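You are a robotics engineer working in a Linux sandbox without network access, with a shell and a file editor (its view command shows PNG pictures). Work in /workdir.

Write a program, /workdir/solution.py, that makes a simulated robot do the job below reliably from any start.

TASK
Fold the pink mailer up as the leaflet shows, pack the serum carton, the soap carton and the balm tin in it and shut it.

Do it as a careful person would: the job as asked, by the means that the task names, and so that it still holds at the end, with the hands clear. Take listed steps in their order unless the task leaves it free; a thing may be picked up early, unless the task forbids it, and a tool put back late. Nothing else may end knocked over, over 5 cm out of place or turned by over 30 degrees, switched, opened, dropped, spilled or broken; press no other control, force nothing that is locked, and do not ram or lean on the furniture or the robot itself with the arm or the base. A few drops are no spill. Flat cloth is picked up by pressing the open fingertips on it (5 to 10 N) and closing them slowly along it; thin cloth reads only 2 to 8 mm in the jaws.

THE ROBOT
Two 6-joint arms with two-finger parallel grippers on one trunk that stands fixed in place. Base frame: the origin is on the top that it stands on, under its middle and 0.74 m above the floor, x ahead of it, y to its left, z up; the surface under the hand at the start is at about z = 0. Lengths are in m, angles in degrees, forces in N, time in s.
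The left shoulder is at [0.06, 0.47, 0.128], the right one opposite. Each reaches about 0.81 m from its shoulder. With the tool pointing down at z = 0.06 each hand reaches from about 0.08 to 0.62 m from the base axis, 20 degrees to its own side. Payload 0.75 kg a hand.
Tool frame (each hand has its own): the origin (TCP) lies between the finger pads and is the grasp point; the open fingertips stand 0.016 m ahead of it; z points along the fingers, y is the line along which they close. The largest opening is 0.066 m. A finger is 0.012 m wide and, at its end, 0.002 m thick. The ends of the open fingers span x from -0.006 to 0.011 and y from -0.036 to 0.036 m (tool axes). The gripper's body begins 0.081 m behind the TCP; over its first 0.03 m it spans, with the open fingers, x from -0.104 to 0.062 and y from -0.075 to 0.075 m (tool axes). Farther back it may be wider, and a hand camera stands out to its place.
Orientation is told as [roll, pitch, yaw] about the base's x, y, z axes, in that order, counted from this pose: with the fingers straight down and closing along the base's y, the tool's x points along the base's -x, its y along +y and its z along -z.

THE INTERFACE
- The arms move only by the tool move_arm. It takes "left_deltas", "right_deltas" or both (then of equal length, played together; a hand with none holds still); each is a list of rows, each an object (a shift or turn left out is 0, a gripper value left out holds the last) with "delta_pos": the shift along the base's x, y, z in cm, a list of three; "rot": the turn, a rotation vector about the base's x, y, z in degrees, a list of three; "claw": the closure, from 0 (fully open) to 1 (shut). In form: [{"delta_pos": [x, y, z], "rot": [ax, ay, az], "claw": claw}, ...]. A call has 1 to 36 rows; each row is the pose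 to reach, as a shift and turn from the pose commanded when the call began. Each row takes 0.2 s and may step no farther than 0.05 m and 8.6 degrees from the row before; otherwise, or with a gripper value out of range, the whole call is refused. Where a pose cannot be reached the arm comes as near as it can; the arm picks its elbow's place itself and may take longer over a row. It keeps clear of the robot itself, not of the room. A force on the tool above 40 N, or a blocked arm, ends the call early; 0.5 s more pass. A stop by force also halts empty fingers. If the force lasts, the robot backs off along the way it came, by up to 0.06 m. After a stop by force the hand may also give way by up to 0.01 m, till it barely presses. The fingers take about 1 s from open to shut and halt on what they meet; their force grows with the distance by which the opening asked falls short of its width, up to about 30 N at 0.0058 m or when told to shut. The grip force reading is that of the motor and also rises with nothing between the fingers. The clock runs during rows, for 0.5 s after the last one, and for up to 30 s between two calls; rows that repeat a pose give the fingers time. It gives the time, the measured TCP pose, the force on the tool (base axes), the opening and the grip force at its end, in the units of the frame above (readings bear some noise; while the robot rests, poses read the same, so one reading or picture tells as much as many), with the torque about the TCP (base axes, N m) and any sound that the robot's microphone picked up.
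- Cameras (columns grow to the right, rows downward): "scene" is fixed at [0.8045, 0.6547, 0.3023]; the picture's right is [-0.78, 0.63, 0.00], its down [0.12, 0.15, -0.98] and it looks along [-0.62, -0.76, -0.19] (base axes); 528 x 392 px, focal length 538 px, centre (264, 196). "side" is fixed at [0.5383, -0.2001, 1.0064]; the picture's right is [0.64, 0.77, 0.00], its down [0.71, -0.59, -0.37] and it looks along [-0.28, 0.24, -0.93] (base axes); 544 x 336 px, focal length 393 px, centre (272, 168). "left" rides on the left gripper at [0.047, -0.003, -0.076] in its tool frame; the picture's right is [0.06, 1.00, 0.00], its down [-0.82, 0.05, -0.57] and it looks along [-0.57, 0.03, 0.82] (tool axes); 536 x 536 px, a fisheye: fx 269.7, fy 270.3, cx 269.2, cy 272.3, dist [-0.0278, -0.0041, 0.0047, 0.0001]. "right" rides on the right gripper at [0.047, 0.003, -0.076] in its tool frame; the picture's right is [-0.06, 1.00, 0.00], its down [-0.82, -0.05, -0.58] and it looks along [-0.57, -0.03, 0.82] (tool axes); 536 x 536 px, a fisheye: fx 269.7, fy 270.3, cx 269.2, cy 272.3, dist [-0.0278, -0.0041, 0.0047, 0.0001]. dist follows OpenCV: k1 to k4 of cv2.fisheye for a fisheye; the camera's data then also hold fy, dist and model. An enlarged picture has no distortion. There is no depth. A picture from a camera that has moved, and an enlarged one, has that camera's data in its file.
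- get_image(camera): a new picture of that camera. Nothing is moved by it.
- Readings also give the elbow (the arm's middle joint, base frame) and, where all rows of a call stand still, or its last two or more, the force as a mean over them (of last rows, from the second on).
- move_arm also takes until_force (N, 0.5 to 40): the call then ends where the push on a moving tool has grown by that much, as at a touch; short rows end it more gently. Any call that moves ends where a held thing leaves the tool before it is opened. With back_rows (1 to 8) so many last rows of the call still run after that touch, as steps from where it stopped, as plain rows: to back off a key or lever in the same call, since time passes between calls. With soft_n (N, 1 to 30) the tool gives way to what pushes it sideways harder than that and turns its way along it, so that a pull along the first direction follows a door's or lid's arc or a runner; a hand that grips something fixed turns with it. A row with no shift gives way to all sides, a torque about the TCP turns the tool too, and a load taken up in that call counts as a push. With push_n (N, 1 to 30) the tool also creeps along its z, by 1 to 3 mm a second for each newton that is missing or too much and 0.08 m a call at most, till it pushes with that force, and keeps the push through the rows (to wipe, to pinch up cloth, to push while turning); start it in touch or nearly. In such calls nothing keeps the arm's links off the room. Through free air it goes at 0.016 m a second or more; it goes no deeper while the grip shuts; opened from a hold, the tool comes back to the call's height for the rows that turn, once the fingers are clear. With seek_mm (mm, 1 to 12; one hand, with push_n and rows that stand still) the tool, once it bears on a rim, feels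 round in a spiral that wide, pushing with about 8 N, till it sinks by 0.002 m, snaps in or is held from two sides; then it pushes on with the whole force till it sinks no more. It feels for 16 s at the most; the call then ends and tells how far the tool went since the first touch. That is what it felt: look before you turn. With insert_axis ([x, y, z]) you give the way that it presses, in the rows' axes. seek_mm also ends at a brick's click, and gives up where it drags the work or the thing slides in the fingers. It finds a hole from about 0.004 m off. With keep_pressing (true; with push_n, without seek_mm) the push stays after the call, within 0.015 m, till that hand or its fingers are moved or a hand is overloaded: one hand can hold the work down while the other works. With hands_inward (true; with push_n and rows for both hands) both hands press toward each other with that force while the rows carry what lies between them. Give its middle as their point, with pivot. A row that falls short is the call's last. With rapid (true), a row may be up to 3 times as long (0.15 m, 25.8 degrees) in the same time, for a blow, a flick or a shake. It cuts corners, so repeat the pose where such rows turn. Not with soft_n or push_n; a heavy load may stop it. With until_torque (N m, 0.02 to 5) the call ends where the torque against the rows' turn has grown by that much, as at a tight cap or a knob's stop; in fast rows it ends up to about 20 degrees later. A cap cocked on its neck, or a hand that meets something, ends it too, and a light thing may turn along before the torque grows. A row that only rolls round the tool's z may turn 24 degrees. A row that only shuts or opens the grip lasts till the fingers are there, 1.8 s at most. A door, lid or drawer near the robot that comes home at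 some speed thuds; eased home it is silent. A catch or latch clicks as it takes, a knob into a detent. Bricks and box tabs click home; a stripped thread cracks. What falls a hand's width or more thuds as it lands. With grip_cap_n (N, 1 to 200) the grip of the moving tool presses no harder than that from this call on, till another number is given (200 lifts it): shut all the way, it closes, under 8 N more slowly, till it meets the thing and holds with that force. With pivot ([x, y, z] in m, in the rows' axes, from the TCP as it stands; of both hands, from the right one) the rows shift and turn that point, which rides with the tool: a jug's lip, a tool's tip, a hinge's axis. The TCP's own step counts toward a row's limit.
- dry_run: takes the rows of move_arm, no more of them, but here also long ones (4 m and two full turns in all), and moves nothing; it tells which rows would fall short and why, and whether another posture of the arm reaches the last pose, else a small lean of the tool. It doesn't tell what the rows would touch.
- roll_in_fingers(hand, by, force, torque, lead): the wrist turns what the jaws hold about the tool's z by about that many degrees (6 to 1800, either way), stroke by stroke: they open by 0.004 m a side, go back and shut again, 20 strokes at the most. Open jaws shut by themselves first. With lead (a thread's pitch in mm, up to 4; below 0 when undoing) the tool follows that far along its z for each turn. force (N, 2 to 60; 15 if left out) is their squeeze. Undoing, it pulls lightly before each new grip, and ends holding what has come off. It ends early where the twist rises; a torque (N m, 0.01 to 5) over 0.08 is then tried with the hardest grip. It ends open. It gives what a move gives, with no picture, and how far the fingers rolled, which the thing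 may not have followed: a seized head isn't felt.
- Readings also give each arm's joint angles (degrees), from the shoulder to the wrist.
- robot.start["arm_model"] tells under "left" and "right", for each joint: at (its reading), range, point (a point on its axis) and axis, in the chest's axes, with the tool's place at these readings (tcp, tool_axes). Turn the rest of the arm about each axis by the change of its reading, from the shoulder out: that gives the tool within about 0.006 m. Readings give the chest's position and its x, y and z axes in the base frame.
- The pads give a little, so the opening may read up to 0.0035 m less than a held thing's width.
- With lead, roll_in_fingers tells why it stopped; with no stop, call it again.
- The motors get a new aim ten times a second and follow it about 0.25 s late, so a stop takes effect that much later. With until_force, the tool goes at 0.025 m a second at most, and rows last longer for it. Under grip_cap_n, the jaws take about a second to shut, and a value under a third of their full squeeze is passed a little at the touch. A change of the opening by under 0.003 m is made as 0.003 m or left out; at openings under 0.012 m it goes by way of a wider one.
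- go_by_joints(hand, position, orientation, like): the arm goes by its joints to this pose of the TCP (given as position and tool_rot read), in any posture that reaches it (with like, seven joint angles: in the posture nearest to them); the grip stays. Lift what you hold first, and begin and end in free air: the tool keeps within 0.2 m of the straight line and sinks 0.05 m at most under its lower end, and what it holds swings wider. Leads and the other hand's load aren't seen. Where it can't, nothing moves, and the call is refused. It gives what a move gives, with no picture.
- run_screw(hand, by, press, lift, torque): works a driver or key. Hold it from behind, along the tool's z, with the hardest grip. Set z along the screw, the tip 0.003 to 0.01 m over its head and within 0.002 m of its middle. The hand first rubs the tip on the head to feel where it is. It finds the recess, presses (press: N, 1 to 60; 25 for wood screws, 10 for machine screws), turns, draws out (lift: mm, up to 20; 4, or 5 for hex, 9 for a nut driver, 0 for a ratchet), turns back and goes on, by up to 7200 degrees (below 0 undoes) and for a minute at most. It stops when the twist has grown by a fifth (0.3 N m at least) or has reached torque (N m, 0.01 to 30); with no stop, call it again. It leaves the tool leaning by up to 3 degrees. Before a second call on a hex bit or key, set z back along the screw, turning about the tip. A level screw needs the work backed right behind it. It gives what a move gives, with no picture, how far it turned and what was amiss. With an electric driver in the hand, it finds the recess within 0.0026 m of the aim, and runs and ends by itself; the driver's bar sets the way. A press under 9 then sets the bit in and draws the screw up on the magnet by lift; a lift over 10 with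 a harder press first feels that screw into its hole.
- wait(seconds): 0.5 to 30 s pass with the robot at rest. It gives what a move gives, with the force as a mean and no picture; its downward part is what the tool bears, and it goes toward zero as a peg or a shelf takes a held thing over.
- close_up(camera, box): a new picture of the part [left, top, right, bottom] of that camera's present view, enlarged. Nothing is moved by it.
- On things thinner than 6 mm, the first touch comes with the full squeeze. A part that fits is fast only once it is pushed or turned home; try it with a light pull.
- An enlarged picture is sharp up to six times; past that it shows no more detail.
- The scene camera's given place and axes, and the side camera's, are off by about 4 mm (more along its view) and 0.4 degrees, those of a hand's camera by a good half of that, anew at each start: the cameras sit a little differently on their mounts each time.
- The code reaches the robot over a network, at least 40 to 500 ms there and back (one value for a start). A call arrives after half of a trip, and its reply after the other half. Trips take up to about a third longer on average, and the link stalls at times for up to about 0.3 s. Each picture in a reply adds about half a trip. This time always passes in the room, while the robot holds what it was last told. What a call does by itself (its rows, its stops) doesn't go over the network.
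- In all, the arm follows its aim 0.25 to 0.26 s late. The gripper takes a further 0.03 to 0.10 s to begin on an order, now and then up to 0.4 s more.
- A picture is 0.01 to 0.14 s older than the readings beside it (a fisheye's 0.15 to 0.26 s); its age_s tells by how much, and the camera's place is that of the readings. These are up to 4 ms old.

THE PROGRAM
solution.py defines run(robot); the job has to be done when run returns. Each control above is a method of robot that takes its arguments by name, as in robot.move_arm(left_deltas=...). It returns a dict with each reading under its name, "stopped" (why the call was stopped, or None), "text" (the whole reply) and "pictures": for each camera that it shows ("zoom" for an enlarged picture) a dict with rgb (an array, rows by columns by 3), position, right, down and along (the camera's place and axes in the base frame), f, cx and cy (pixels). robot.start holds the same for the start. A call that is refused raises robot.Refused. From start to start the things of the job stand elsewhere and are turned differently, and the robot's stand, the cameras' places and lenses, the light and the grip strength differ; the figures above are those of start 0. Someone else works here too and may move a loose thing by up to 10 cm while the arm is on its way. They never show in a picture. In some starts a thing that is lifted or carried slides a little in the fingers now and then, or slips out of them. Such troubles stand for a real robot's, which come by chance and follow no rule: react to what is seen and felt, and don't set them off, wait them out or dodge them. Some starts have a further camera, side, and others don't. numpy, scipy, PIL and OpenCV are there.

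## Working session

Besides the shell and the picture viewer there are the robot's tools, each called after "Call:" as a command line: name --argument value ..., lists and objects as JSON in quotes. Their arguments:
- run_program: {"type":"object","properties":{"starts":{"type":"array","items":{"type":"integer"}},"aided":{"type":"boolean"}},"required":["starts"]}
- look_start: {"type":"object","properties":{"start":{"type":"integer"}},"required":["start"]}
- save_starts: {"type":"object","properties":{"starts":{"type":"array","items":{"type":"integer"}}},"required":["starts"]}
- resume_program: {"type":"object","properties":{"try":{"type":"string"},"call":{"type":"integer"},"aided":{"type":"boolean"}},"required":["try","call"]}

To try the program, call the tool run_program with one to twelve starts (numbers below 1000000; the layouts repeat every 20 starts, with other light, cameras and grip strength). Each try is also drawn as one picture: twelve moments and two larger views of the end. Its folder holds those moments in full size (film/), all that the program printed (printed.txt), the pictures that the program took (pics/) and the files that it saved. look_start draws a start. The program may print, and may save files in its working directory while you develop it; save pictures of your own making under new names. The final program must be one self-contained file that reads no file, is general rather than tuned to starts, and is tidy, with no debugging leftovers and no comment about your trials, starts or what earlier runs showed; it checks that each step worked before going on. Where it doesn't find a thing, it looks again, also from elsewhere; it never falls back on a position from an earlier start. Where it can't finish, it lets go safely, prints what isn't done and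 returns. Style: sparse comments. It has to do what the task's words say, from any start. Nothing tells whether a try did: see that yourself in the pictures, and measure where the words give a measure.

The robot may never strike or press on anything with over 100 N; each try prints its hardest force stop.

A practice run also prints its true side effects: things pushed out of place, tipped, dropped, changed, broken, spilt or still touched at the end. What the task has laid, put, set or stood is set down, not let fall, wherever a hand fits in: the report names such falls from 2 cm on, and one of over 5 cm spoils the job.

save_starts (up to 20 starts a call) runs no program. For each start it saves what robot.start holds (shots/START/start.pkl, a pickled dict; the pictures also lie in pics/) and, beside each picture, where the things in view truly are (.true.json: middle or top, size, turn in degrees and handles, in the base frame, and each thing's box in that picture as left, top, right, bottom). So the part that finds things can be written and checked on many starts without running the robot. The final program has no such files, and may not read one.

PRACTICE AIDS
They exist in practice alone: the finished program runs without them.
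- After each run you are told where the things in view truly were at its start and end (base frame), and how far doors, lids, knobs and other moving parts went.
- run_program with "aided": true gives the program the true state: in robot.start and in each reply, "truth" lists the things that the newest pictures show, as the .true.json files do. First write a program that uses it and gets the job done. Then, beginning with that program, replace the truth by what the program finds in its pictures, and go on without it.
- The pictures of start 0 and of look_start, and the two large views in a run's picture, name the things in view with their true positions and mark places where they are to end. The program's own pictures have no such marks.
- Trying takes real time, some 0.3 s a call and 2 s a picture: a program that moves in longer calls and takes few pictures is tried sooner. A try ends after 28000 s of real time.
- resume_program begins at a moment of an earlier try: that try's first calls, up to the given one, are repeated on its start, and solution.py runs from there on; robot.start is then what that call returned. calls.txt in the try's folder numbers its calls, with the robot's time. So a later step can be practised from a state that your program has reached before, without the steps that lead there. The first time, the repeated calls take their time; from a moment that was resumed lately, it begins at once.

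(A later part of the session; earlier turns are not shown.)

View /tmp/ends.png

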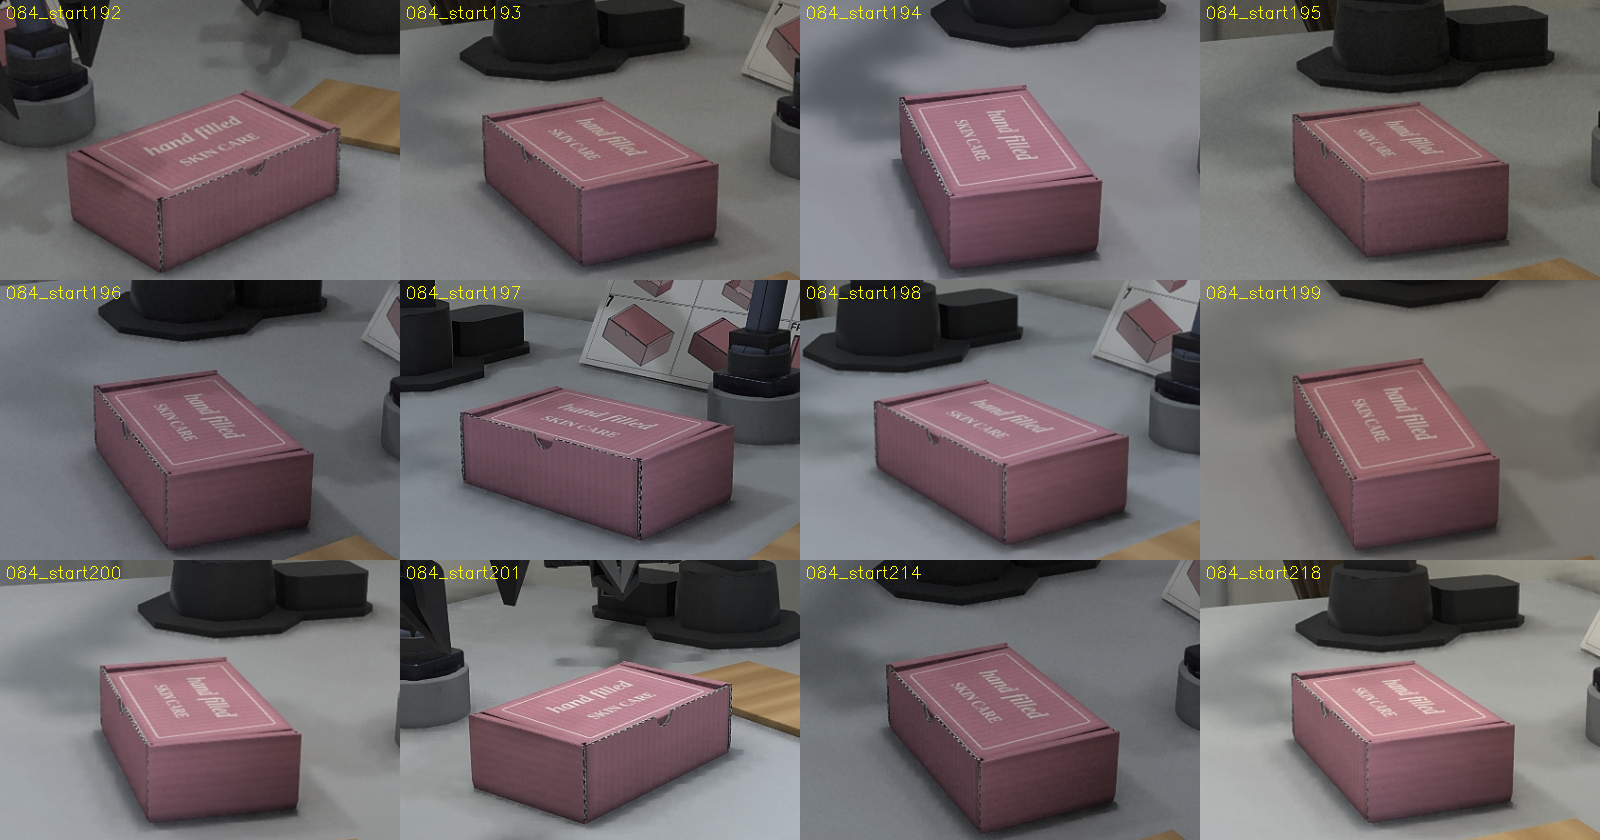

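```bash
cd /workdir && sed -n 620,1140p solution.py
```

```text
        for sign in (1, -1):
            points = (edges['points'] - sign * step * edges['aside'])[edges['rim']][::1 + step // 4] - centre
            for i, a in enumerate(turns):
                score[i] += sign * sample(votes, project(view, centre + shifts + points @ Rz(a).T), 0).sum(1)
    i, j = np.unravel_index(score.argmax(), score.shape)
    return shape.place + [*shifts[j, 0, :2], turns[i]]


def refine(shape, views, panels, doubts, reach=(9, 6, 4, 3, 2), loose=30):
    """Draws the model's edges onto those in the views, whose cameras may be a little off; also tells how well they fit."""
    names, first = list(doubts), shape
    prior = np.r_[loose, loose, loose / 2, list(doubts.values()), np.concatenate([view['doubt'] for view in views])]
    x, n = np.zeros(len(prior)), 3 + len(names)
    for wide in reach:
        rows, gaps, noise, found = [], [], [], []
        for i, view in enumerate(views):
            view = shifted(view, x[n + 6 * i:])
            edges = shape.edges(view, panels)
            steps, strength = edge_strength(view, edges, wide)
            clear = ~np.isnan(strength[:, len(steps) // 2])
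            strength = np.nan_to_num(strength)
            best = (strength.clip(0, 1.2) + .3 * strength - .25 * (steps / wide) ** 2).argmax(1)
            good = strength[np.arange(len(best)), best] > .4
            found.append((good & (abs(steps[best]) < 1.6))[clear & edges['rim']])
            points, panel = edges['points'][good], edges['panel'][good]
            pull = np.stack([((project(view, points + e) - edges['at'][good]) * edges['normal'][good]).sum(1) for e in np.eye(3)], 1)
            J = np.zeros((len(points), len(x)))
            J[:, :2], J[:, 2] = pull[:, :2], np.radians(np.cross(points - shape.frames[None][0], pull)[:, 2])
            for j, name in enumerate(names, 3):
                (p, R), (hinge, axis) = shape.frames[name], HINGES[name]
                J[:, j] = np.radians(np.cross(points - p - R @ hinge, pull) @ R @ axis) * carried(name)[panel]
            J[:, n + 6 * i:n + 6 * i + 6] = -np.c_[pull, np.radians(np.cross(points - view['position'], pull))]
            rows.append(J)
            gaps.append(steps[best][good])
            noise.append(np.where(edges['rim'], 2, 5)[good])
        J, gaps, noise, change = np.concatenate(rows), np.concatenate(gaps), np.concatenate(noise), 0 * x
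        for scale in (wide, wide / 2, wide / 3, wide / 3):
            weighted = J.T / noise ** 2 / (1 + ((gaps - J @ change) / scale) ** 2)
            spread = np.linalg.inv(weighted @ J + np.diag(prior ** -2))
            change = spread @ (weighted @ gaps - x / prior ** 2)
        x += change
        shape = Shape(first.place + x[:3], {**first.angles, **{name: first.angles.get(name, 0) + a for name, a in zip(names, x[3:])}})
    shape.cameras, shape.fit = x[n:].reshape(-1, 6), sum(map(np.sum, found)) / max(sum(map(len, found)), 80)
    return shape


def side_wall(s, *angles): return {(name, s): a for name, a in zip(('outer', 'top', 'inner'), angles)}


def guesses(name):
    """The ways in which a crease may stand; a side wall's three are tried together."""
    if name[0] == 'outer':
        return [side_wall(name[1], a, b * .6, b * .4) for a in range(0, 73, 6) for b in range(0, 136, 9)] + [side_wall(name[1], 90, 85, 95)]
    least, most = (-24, 90) if name == 'lid' else (-60, 123) if name[0] == 'front ear' else (0, 123)
    return [{name: a} for a in range(least, most + 1, 3)]


def shown(angles):
    """All panels but those inside a closed side wall or under the shut lid."""
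    hidden = [(ear, s) for s in (1, -1) for ear in ('front ear', 'back ear') if angles.get(('outer', s), 0) > 80]
    if angles.get('lid', 0) > 80:
        hidden += ['tuck'] + [(name, s) for s in (1, -1) for name in ('wing', 'inner')]
    return ~carried(*hidden)


def follow(shape, views, names, reach=12, turn=4, step=3):
    """Finds the mailer near where it was, then the named creases' angles."""
    def doubts(angles, panels): return {name: 3 for name, a in angles.items() if (a or name in names) and panels[NAMES.index(name)]}
    steady = shown(shape.angles) & ~carried(*names)
    place = search_place(shape, views, steady, reach, turn, step)
    shape = refine(Shape(place, shape.angles), views, steady, doubts(shape.angles, steady))
    aligned, angles = [shifted(view, change) for view, change in zip(views, shape.cameras)], shape.angles
    for i, name in enumerate(names):
        panels = carried(name) & ~carried(*names[i + 1:])
        angles = max(({**angles, **guess} for guess in guesses(name)),
                     key=lambda guess: agreement(Shape(shape.place, guess), aligned, panels & shown(guess)))
    return refine(Shape(shape.place, angles), views, shown(angles), doubts(angles, shown(angles)), (5, 4, 3, 2))


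# ---------------------------------------------------------------- the things to pack

BOARD = 9.


class Item(NamedTuple):
    name: str
    size: np.ndarray
    ink: callable   # how much a tint is that of its print
    spot: tuple     # its place in the box
    lean: float     # the hand leans away from the lid and tilts away from what is beside it
    tilt: float
    off: float      # where it is gripped along its length
    roll: int = 0   # the quarter turns about its length that a fall has given it

    @property
    def round(self): return self.size[0] == self.size[1]

    @property
    def grip(self): return Pose(vec(self.off, 0, 9), ori(180, self.lean, 180), min(self.size[1] + 26, OPEN))

    def ways(self):
        """Upright, upside down and, for a carton, on its side."""
        return [self, self._replace(roll=2)] + [self._replace(roll=1, size=self.size[[0, 2, 1]])] * (not self.round)

    def skin(self):
        """Points on its print (0), on its label (1) and just off its print (2), each with the way it shows."""
        a, b, high = self.size / [2, 2, 1]
        if self.round:
            rings = ([18.7, 20.6], [10, 16.7], [22.6]) if self.roll == 0 else ([22.7], [8, 16], [8, 16, 19.5])
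            rows = [(r * cos(t), r * sin(t), high, *UP, kind) for t in range(0, 360, 15) for kind in range(3) for r in rings[kind]]
        else:
            rows = []
            for s in (1, -1):
                for x, label in ((.25 * a, 1), (.68 * a - 1, 1), (.68 * a + 1, 0), (a - 1, 0)):
                    rows += [(s * x, y, high, *UP, label * (self.roll < 2)) for y in np.linspace(-1, 1, 4) * (b - 1 - 2 * label)]
                    rows += [(s * x, t * b, z, 0, t, 0, label * (self.roll != t)) for t in (1, -1) for z in (1 + 2 * label, high - 4)]
                for z, out in ((0, 1), (high, -1)):
                    rows += [(s * x, t * (b + 1), z, 0, t * out, 0, 2) for t in (1, -1) for x in (.76 * a, .92 * a)]
                    rows += [(s * (a + 1), y, z, s * out, 0, 0, 2) for y in (-b / 2, b / 2)]
                rows += [(s * a, y, z, s, 0, 0, 0) for y in (1 - b, b - 1) for z in (1, high - 4)]
        rows = vec(*rows)
        return rows[:, :3], rows[:, 3:6], rows[:, 6]


ITEMS = (Item('serum carton', vec(96, 29, 29), lambda red, blue: (-red - .04 - np.maximum(blue, 0)) / .17, (-2, -53), 15, -7, -8),
         Item('soap carton', vec(68, 44, 22), lambda red, blue: np.min([blue - .6 * red + .07, 2 * red, blue - .02], 0) / .25, (-20, -4), 19, -3, 0),
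         Item('balm tin', vec(48, 48, 22), lambda red, blue: np.minimum(.05 - blue - 2 * red, 3 * red - .18) / .3, (24, 44), 0, 8, 0))


class Finder:
    """Rates poses of an item by how well its print and white label fall on those colours in a view.
    The tin's bare underside has no print, so there the picture's edges stand for it."""

    def __init__(self, item, view):
        red, blue = view['tint']
        self.item, self.view, self.skin, self.bare = item, view, item.skin(), item.round and item.roll
        self.ink = item.ink(red, blue).clip(0, 1) * (view['light'] > .16)
        self.white = (1.4 - np.hypot(red, blue) / .22).clip(0, 1) * (view['light'] / .5).clip(.3, 1)
        if self.bare:
            slopes = [ndi.gaussian_gradient_magnitude(c, 1) for c in (np.log(view['light'] + .3), red / 2, blue / 2)]
            self.ink = (np.linalg.norm(slopes, axis=0) / .025 - .3).clip(0, 1)

    def rate(self, P, R):
        points, normals, kinds = self.skin
        points, normals = P[:, None] + points @ R.swapaxes(1, 2), normals @ R.swapaxes(1, 2)
        sight, at = self.view['position'] - points, project(self.view, points)
        weight = ((normals * sight).sum(-1) / np.linalg.norm(sight, axis=-1)).clip(1e-6, .4)
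        ink, white, spill = (np.average(sample(image, at[:, kinds == k], 0), 1, weight[:, kinds == k])
                             for k, image in enumerate((self.ink, self.white, self.ink)))
        if self.bare:
            return .83 * ink * np.sqrt(white) * (1 - spill)
        return (ink if self.item.roll == 2 else np.sqrt(ink * white)) * (1 - .3 * spill)

    def climb(self, p, R, free):
        """Improves a pose by the free ones of its own shifts x, y, z and turns about them; gives its rating first."""
        moves = np.stack(np.meshgrid(*[(0, 1, -1) if f else (0,) for f in free]), -1).reshape(-1, 6)
        for step in (4, 4, 2, 2, 2, 2, 1, 1, 1, 1, .5, .5, .5, .25, .25):
            P, turns = p + step * moves[:, :3] @ R.T, R @ Rotation.from_rotvec(step * moves[:, 3:], degrees=True).as_matrix()
            rating = self.rate(P, turns)
            p, R = P[rating.argmax()], turns[rating.argmax()]
        return rating.max(), p, R

    def patches(self):
        """The middles of the largest patches of its print within the left hand's part of the table."""
        x, y = np.meshgrid(np.arange(100, 480, 2.), np.arange(-180, 460, 2.))
        top = sample(self.ink, project(self.view, np.stack([x, y, 0 * x + BOARD + self.item.size[2]], -1)), 0)
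        if self.bare:
            r = np.hypot(*np.mgrid[-24:25:2, -24:25:2])
            ring, disc = abs(r - 22) < 1.2, r < 18
            top = ndi.correlate(top, ring / ring.sum() - disc / disc.sum())
        blobs = ndi.label(cv2.dilate(top, np.ones((3, 3))) > .4)[0]
        return [vec(x[blobs == k].mean(), y[blobs == k].mean(), BOARD) for k in 1 + np.argsort(-np.bincount(blobs.ravel())[1:])[:5]]

    def search(self):
        """The best rating on the board or beside it, with the place and axes that give it."""
        carton = not self.item.round
        arm = .42 * self.item.size[0] * carton * (self.item.roll < 2)
        free, found = (1, 1, 0, 0, 0, carton), [(0, None, None)]
        shifts = np.stack(np.meshgrid(*[np.arange(-8, 9, 4) if carton else np.arange(-20, 21, 2)] * 2, 0), -1).reshape(-1, 3)
        turns = np.repeat([Rz(a) for a in range(0, 360 if carton else 1, 6)], len(shifts), 0)
        for patch in self.patches():
            P = patch + arm * turns[:, :, 0] + np.resize(shifts, (len(turns), 3))
            i = self.rate(P, turns).argmax()
            found.append(self.climb(P[i], turns[i], free))
        rating, p, R = max(found, key=lambda pose: pose[0])
        if rating > .3:
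            sight = p - self.view['position']
            lower = self.climb(p + sight * (CARD / 2 - BOARD) / sight[2], R, free)
            if lower[0] > rating + (self.wood_round(p) - .22) / 2:
                return lower
        return rating, p, R

    def wood_round(self, p):
        ring = project(self.view, p + (self.item.size[0] / 2 + 8) * vec(*[Rz(a)[0] for a in range(0, 360, 5)]))
        red, blue = (sample(tint, ring, 0) for tint in self.view['tint'])
        return ((red > .12) & (blue < -.15)).mean()


def spotted(item, view):
    """The item the way it lies, its place and its axes; None if the view does not show it."""
    (rating, p, R), way = max(((Finder(way, view).search(), way) for way in item.ways()), key=lambda found: found[0][0])
    return (way, p, R) if rating > .55 else None


# ---------------------------------------------------------------- calibration

PARK = {h: Pose(vec(300, 400 * SIDE[h], 200), ori(-60 * SIDE[h], 0)) for h in HANDS}


def survey_poses(h, place):
    """Tool poses that show the blank from many sides."""
    p, R = placed(place)
    home, poses = atan(*(p - shoulder(h))[1::-1]), []
    for heading, lean, spin, away, u, v in ((0, 10, 0, 200, -30, 0), (50, 35, -40, 170, -20, 20), (0, 35, 80, 150, -30, -30),
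                                            (-50, 35, 40, 170, 0, 0), (0, 30, -80, 130, 0, 60), (0, 0, -130, 150, 0, 20),
                                            (0, 45, 0, 130, -20, 50), (0, 0, 60, 120, -10, 40)):
        turn = ori(home + heading * SIDE[h], lean, spin * SIDE[h])
        at = p + R @ [u, v * SIDE[h], 0] - turn @ [-.12 * away, 0, away]
        at[0] = max(at[0], 215)
        while margin(h, Pose(at, turn)) < 8 and np.linalg.norm((at - shoulder(h))[:2]) > 350:
            at[:2] += 10 * unit((shoulder(h) - at)[:2])
        if margin(h, Pose(at, turn)) > 0:
            poses.append(Pose(at, turn))
    return poses


def find_blank(rig):
    views = [rig.look('scene')]
    for h in ('right', 'left', None):
        place, seen = spot_blank(views)
        if seen > .5:
            return place
        if h:
            rig.travel(hold=3, **{h: [Pose(vec(300, 120 * SIDE[h], 230), ori(-60 * SIDE[h], 0))]})
            views.append(rig.look(h))
            rig.travel(**{h: [PARK[h]]})
    raise Stuck('the flat mailer is nowhere to be seen')


def calibrate(rig):
    """Learns the arms' offsets and the cameras' seats from pictures of the flat blank; gives its place."""
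    for h in HANDS:
        rig.jump(h, PARK[h])
    for _ in range(3):
        place, sights = find_blank(rig), {h: [] for h in HANDS}
        for h in ('right', 'left'):
            for pose in survey_poses(h, place):
                rig.travel(hold=3, **{h: [pose]})
                view = rig.look(h)
                sight = fit_view(view, place if sights[h] else spot_blank([view])[0])
                if sight:
                    sights[h].append(sight)
                    place, own, rms = solve_offsets(sum(sights.values(), []), place)
                    for name, values in zip(HANDS, own):
                        rig.arms[name].offset, rig.arms[name].mount = values[:6], values[6:]
                        rig.arms[name].aim = rig.pose(name)
            rig.travel(**{h: [PARK[h]]})
        if min(map(len, sights.values())) >= 4 and rms < 2:
            view = dict(rig.zoom(placed(place)[0], 200), doubt=np.repeat([5, .5], 3))
            shape = refine(Shape(place, {}), [view], shown({}), {}, (30, 22, 15, 9, 6, 4, 3, 2), .3)
            if shape.fit > .5:
                rig.scene_fix = shape.cameras[0]
                return place
    raise Stuck('the cameras do not agree on where the mailer lies')


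# ---------------------------------------------------------------- handling

FOLD_PLACE, PACK_PLACE = vec(279, -128, 4), vec(236, -14, 0)
ALONG_WALL = 17.   # where the fingers work on a side wall; the hand's camera then clears the raised lid's wing
BOX = {'front': 90, 'back': 90, **{(name, s): 90 for name in ('front ear', 'back ear', 'outer', 'top', 'inner') for s in (1, -1)}}


def other(h): return HANDS[h == 'left']
def along(z, x): return np.c_[x, np.cross(z, x), z]
def inward(h, lean, spin=90): return ori(-90 * SIDE[h], lean, spin * SIDE[h])


def by_lower_tip(point, axes, width=OPEN, push=np.zeros(3)):
    """The pose that brings the lower of the two fingertips to this point."""
    return Pose(point + axes[:, 1] * np.sign(axes[2, 1]) * width / 2, axes, width, push)


def on_panel(pose, panel, **angles):
    """Carries a pose on the flat blank along with a panel of the erected box."""
    return pose.within(*frames({**BOX, **angles})[panel])


class Hands:
    """Moves given in the mailer's frame."""

    def __init__(self, rig, place):
        self.rig, self.place, self.angles, self.effort = rig, place, {}, 1.

    def world(self, paths): return {h: [to.within(*placed(self.place)) for to in path] for h, path in paths.items()}

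    def local(self, pose):
        p, R = placed(self.place)
        return pose.within(-R.T @ p, R.T)

    def aim(self, h): return self.local(self.rig.arms[h].aim)
    def pose(self, h): return self.local(self.rig.pose(h))
    def go(self, step=25., turn=6., hold=0, lead=.9, **paths): self.rig.go(step, turn, hold, lead, **self.world(paths))
    def travel(self, hold=0, **paths): self.rig.travel(hold=hold, **self.world(paths))

    def rise(self, h, z):
        now = self.aim(h)
        if now.at[2] < z - 1:
            self.go(**{h: [now.moved(4 * UP), now.moved(max(z - now.at[2], 4) * UP)]})

    def against(self, h, path, share=.7, **options):
        """Takes this hand along the path while the other, which holds the mailer, bears against its push."""
        holder = self.aim(other(h))
        bearing = [holder.but(push=holder.push * UP - share * to.push * [1, 1, 0]) for to in path]
        self.go(**options, **{h: path, other(h): bearing})

    def land(self, h, to, start=70):
        """Comes down on what lies at this pose, and learns the fingertips' height from the touch."""
        self.travel(**{h: [to.moved(start * UP)]})
        self.go(step=15, **{h: [to.moved(14 * UP), to.moved(7 * UP)]})
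        self.rig.settle(h, tries=2)
        self.go(step=2.5, **{h: [to.moved(-UP), to.moved(-UP).but(push=-3 * UP)]})
        arm = self.rig.arms[h]
        arm.low = np.clip(arm.low + self.pose(h).at[2] - to.at[2], -6, 6)

    def pin(self, h, to, force, start):
        """Holds the mailer down with the fingertips."""
        self.land(h, to.moved((CARD + 5 * abs(to.axes[2, 0]) + 2 * abs(to.axes[2, 1])) * UP), start)
        arm = self.rig.arms[h]
        arm.aim, arm.way, arm.trim = self.rig.pose(h).but(width=to.width), np.zeros(6), np.zeros(6)
        self.go(**{h: [self.aim(h).but(push=-force * UP)]})

    def drag(self, hands, to):
        """Slides the mailer, which these hands hold, to another place; it arrives as they ease off."""
        grips, paths = {h: self.aim(h) for h in hands}, {}
        for h, grip in grips.items():
            way = [grip.within(*placed(self.place + t * (to - self.place))) for t in (0, .02, .3, .6, .9, 1)]
            paths[h] = [b.but(push=grip.push + share * (1 - grip.push[2]) * unit(b.at - a.at + 1e-9))
                        for a, b, share in zip(way, way[1:], (.2, .35, .35, .35, .25))]
        self.rig.go(12, 3, **paths)
        self.place = to
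        self.go(hold=1, **{h: [grip.but(push=share * grip.push) for share in (.6, .3, 0)] for h, grip in grips.items()})

    def lift(self, h, hinge, out, length, force, *angles):
        """Raises a flat panel by the friction of one fingertip on its edge, till the crease takes a set."""
        force *= self.effort
        axes, gap = ori(atan(-out[1], -out[0]), 8, -90 if out[1] < 0 else 90), 42
        def at(a, r, force=0., width=gap):
            way = out * cos(a) + UP * sin(a)
            return by_lower_tip(hinge + r * way, axes, width, -force * way)
        beside = at(0, length + 3, width=gap + 12)
        self.land(h, beside, 80)
        for angle in angles:
            last = angle == angles[-1]
            self.go(step=1.4, **{h: [beside.moved(3 * UP), beside.moved(.2 * UP)]})
            self.go(hold=2, **{h: [self.aim(h).but(width=gap)]})
            self.against(h, [self.aim(h).but(push=-f * out - UP) for f in (force / 3, force * 2 / 3, force)])
            self.against(h, [at(a, length - 3, force) for a in np.r_[2:angle + 1:4]], lead=0, hold=0 if last else 12)
            self.against(h, [at(angle, length), at(angle - 4, length + 14)], step=6)
            if not last:
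                self.go(step=8, **{h: [beside.moved(8 * out + 14 * UP), beside.moved(3 * UP)]})
                self.rig.settle(h, tries=2)

    def fold(self, h, hinge, out, length, axes, width, angle, force, wait=0):
        """Gets a fingertip under a raised panel and pushes it over."""
        def at(a, r, force=0.):
            normal = UP * cos(a) - out * sin(a)
            return by_lower_tip(hinge + r * (out * cos(a) + UP * sin(a)) + 1.5 * (UP - normal), axes, width, force * normal)
        self.travel(**{h: [at(45, length + 45)]})
        self.go(step=15, **{h: [at(8, length + 18)]})
        self.against(h, [at(a, length - 13, force * np.clip(a / 25 - 1, 0, 1)) for a in np.linspace(10, angle, 19)], step=8, hold=3)
        if wait:
            self.rig.call('wait', seconds=wait)
        self.against(h, [at(a, length - 13) for a in np.linspace(angle, 75, 8)] + [at(70, length + 20)], step=10)

    # The ears

    def sweep_front_ear(self, h):
        """Pushes the ear round its upright hinge, low down, so that the wall stays where it is."""
        s = SIDE[h]
        def at(a, force=0.):
            way, normal = vec(-sin(a), s * cos(a), 0), vec(-cos(a), -s * sin(a), 0)
            axes = ori(-s * np.interp(a, [40, 120], [135, 90]), 38, 90 * s)
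            return Pose(vec(60, 94.5 * s, 16) + 44 * way - 4 * normal, axes, 0, force * normal)
        self.travel(**{h: [at(-80).moved(70 * UP)]})
        self.go(step=12, **{h: [at(a, 2 * (a > -30)) for a in np.r_[-80:131:10]]})
        self.go(step=15, **{h: [at(a) for a in (110, 85, 60, 40)] + [at(40).moved(65 * UP)]})

    def crease_front_ear(self, h):
        """Brings the ear on round with one finger and pinches it against the wall."""
        s = SIDE[h]
        axes, hinge = inward(h, 10 if s < 0 else 18, 0), vec(60, 94.5 * s, 40)
        def at(a): return Pose(hinge + 40 * vec(-sin(a), s * cos(a), 0) + [OPEN / 2, 0, 0], axes)
        self.travel(**{h: [at(25).moved(45 * UP)]})
        self.go(step=12, **{h: [at(a) for a in np.r_[25:131:15]]})
        self.go(step=5, hold=8, **{h: [Pose(hinge + [-2, -35 * s, 0], axes, 0)]})
        self.go(step=5, **{h: [at(135)]})
        self.go(step=12, **{h: [at(a) for a in (115, 95, 75)]})

    def on_back_ear(self, angle, width=0, press=0):
        up, out = vec(-cos(angle), 0, sin(angle)), vec(sin(angle), 0, cos(angle))
        axes = ori(180, np.interp(angle, [0, 20, 70, 93], [-64, -38, 6, 27]), 180)
        return Pose(vec(-59, -94.5, 1.5) + 9 * up + 44 * out, axes, width, -press * UP)

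    def raise_back_wall(self, angle):
        """Swings the wall up by its ear, gripped so near the hinge that pressing down holds the mailer in place."""
        grip = self.on_back_ear(angle, 24)
        self.travel(right=[grip.moved(80 * UP), grip.moved(45 * UP)])
        self.go(step=12, right=[grip])
        self.rig.settle('right')
        self.go(hold=4, right=[grip.but(width=0)])
        self.go(step=4, turn=4, hold=2,
                right=[self.on_back_ear(a, 0, np.interp(a, [70, 93], [12, 14])) for a in np.linspace(angle, 93, 16)])
        # The ears now stand on the floor and the wall leans in, where it would jam the side wall.
        height = self.pose('right').at[2] + 3.3
        for _ in range(6):
            short = height - self.pose('right').at[2]
            if short > .6:
                self.go(hold=1, right=[self.aim('right').moved(.8 * short * UP).but(push=self.aim('right').push)])

    def leave_back_ear(self):
        self.go(hold=2, right=[self.aim('right').but(push=0 * UP), self.aim('right').but(width=22, push=0 * UP)])
        self.go(right=[self.aim('right').moved(vec(15, 0, 75))])

    # The side walls

    def on_side(self, h, finger, outer, top, inner, r, lean, width, force):
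        """The inward (finger = 1) or outward (-1) fingertip on the inner wall, r from its crease."""
        s = SIDE[h]
        def way(a): return vec(0, s * cos(a), sin(a))
        total = outer + top + inner
        tip = vec(ALONG_WALL, 98 * s, 1.5) + 61.5 * way(outer) + 6 * way(outer + top) + r * way(total) + 1.5 * way(total - 90)
        return Pose(tip - finger * way(180 - lean) * width / 2, inward(h, lean), width, force * way(total + 90))

    def along_side(self, h, finger, *stages, hold=0):
        stages, path = vec(*stages), []
        for a, b in zip(stages, stages[1:]):
            n = int(max(abs(b - a)[:3].max() / 7, abs(b - a)[3] / 8, abs(b - a)[6] / 4, 1))
            path += [self.on_side(h, finger, *(a + t * (b - a))) for t in np.linspace(0, 1, n + 1)[1:]]
        self.against(h, path, .8, step=12, hold=hold)

    def raise_side(self, h):
        """Gets a finger under the lifted inner wall and pushes it up, ever nearer its crease, until the outer wall stands."""
        start, up = (0, 0, 9, 66, 35, 40, 0), (90, 8, 28, 24, 35, OPEN)
        self.travel(**{h: [self.on_side(h, -1, *start).moved(60 * UP)]})
        self.go(step=15, **{h: [self.on_side(h, -1, *start)]})
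        self.along_side(h, -1, start, (0, 0, 11, 42, 35, 40, 0), (0, 10, 25, 38, 35, 44, 2.5), (40, 8, 28, 26, 35, 58, 3), (*up, 3))
        self.along_side(h, -1, (*up, 0), (25, 5, 20, 30, 35, OPEN, 0))
        self.leave_raised(h)

    def leave_raised(self, h):
        self.go(**{h: [self.aim(h).moved(vec(0, 25 * SIDE[h], 35)), self.aim(h).moved(vec(0, 50 * SIDE[h], 70))]})

    def on_top(self, h, outer, top, lean, force=0., slant=0.):
        """The flat ends of the shut fingers across the edge between the wall's top and the inner wall."""
        s = SIDE[h]
        def way(a): return vec(0, s * cos(a), sin(a))
        edge = vec(14, 98 * s, 1.5) + 61.5 * way(outer) + 6.5 * way(outer + top) + 1.5 * way(90 - lean)
        return Pose(edge, Ry(8) @ inward(h, lean, 180), 0, force * way(270 - lean - slant))

    def crease_top(self, h):
        """Irons the wall's narrow top over, which leaves the crease beyond it as it is."""
        def through(*stages, hold=0):
            rows = [a + t * (b - a) for a, b in zip(vec(*stages), vec(*stages[1:])) for t in np.linspace(0, 1, 10)[1:]]
            self.against(h, [self.on_top(h, *row) for row in rows], .8, step=12, hold=hold)
        start, up, over = (32, 0, 27, 0, 0), (90, 0, 45, 3, 20), (90, 95, 1, 22, 10)
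        self.travel(**{h: [self.on_top(h, *start).moved(vec(0, 45 * SIDE[h], 80)), self.on_top(h, *start).moved(vec(0, 25 * SIDE[h], 10))]})
        self.go(step=10, **{h: [self.on_top(h, *start)]})
        self.rig.settle(h, tries=2)
        through(start, up)
        through(up, (90, 20, 45, 14, 9), (90, 65, 22, 20, 8))
        through((90, 65, 22, 20, 8), over, hold=10)
        through(over, (88, 58, 25, 3, 10), (30, 50, 27, 0, 0))
        self.leave_raised(h)

    def astride(self, h, width, z, down=0., v=95):
        return Pose(vec(ALONG_WALL, SIDE[h] * v, z), inward(h, 0), width, -down * UP)

    def roll_side(self, h):
        """One finger stands the outer wall up, the other rolls the inner wall down over the ears."""
        s = SIDE[h]
        def at(a, r=48, lean=48, width=50, force=3.):
            normal = vec(0, -s * sin(a), cos(a))
            tip = vec(ALONG_WALL, s * (98 + r * cos(a)), 1.5 + r * sin(a)) - 1.5 * normal
            return by_lower_tip(tip, inward(h, lean), width, force * normal)
        def squeezing(width, z, down): return self.astride(h, width, z, down, 99.5 - max(width, 9) / 2)
        near = at(42, force=0).moved(vec(0, 55 * s, 0))
        self.travel(**{h: [near.moved(90 * UP), near]})
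        self.go(step=10, **{h: [at(42, force=1)]})
        self.go(step=8, **{h: [at(a) for a in range(48, 91, 6)]})
        self.go(step=6, **{h: [at(90, 38, 35, 58, 2)]})
        self.along_side(h, 1, (90, 72, 20, 40, 35, 58, 3), (90, 92, 25, 40, 14, 48, 4), (90, 95, 40, 40, 0, 38, 4))
        if self.rig.miss(h)[2] > 8:
            raise Stuck('the side wall does not roll over')
        self.go(step=4, hold=2, **{h: [squeezing(38, 15, 3)]})
        self.go(hold=3, **{h: [squeezing(w, 13, 5) for w in (34, 30, 26, 22, 18, 14, 10, 5, 0)]})

    def leave_side(self, h):
        """Bears down while the pinch eases, so that the slipping fingers draw the tabs into their slots."""
        self.go(**{h: [self.astride(h, 0, 13, down) for down in (10, 15)]})
        for force in (15, 10, 6):
            self.rig.limit_grip(h, force)
        self.go(hold=1, **{h: [self.astride(h, 16, 13, 8), self.astride(h, 24, 13)]})
        self.rig.limit_grip(h)
        self.go(**{h: [self.astride(h, 24, 85)]})

    def seat_side(self, h, s):
        """Presses on the inner edge of the wall's top, which drives the tabs home."""
        def at(z, force=0.): return Pose(vec(14, 91 * s, z), Ry(12) @ inward(h, -8 * s * SIDE[h], 180), 0, -force * UP)
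        self.travel(**{h: [at(125), at(90)]})
        self.go(step=5, **{h: [at(72)]})
        self.rig.settle(h)
        self.go(step=3, hold=2, **{h: [at(65, f) for f in (0, 5, 10, 15, 20)]})
        self.go(**{h: [at(66), at(90)]})

    def take_side(self, h):
        self.travel(**{h: [self.astride(h, 26, 85)]})
        self.go(step=12, **{h: [self.astride(h, 26, 30)]})
        self.rig.settle(h)
        self.go(hold=4, **{h: [self.astride(h, 0, 30)]})
        self.go(**{h: [self.astride(h, 0, 30, 6)]})
```

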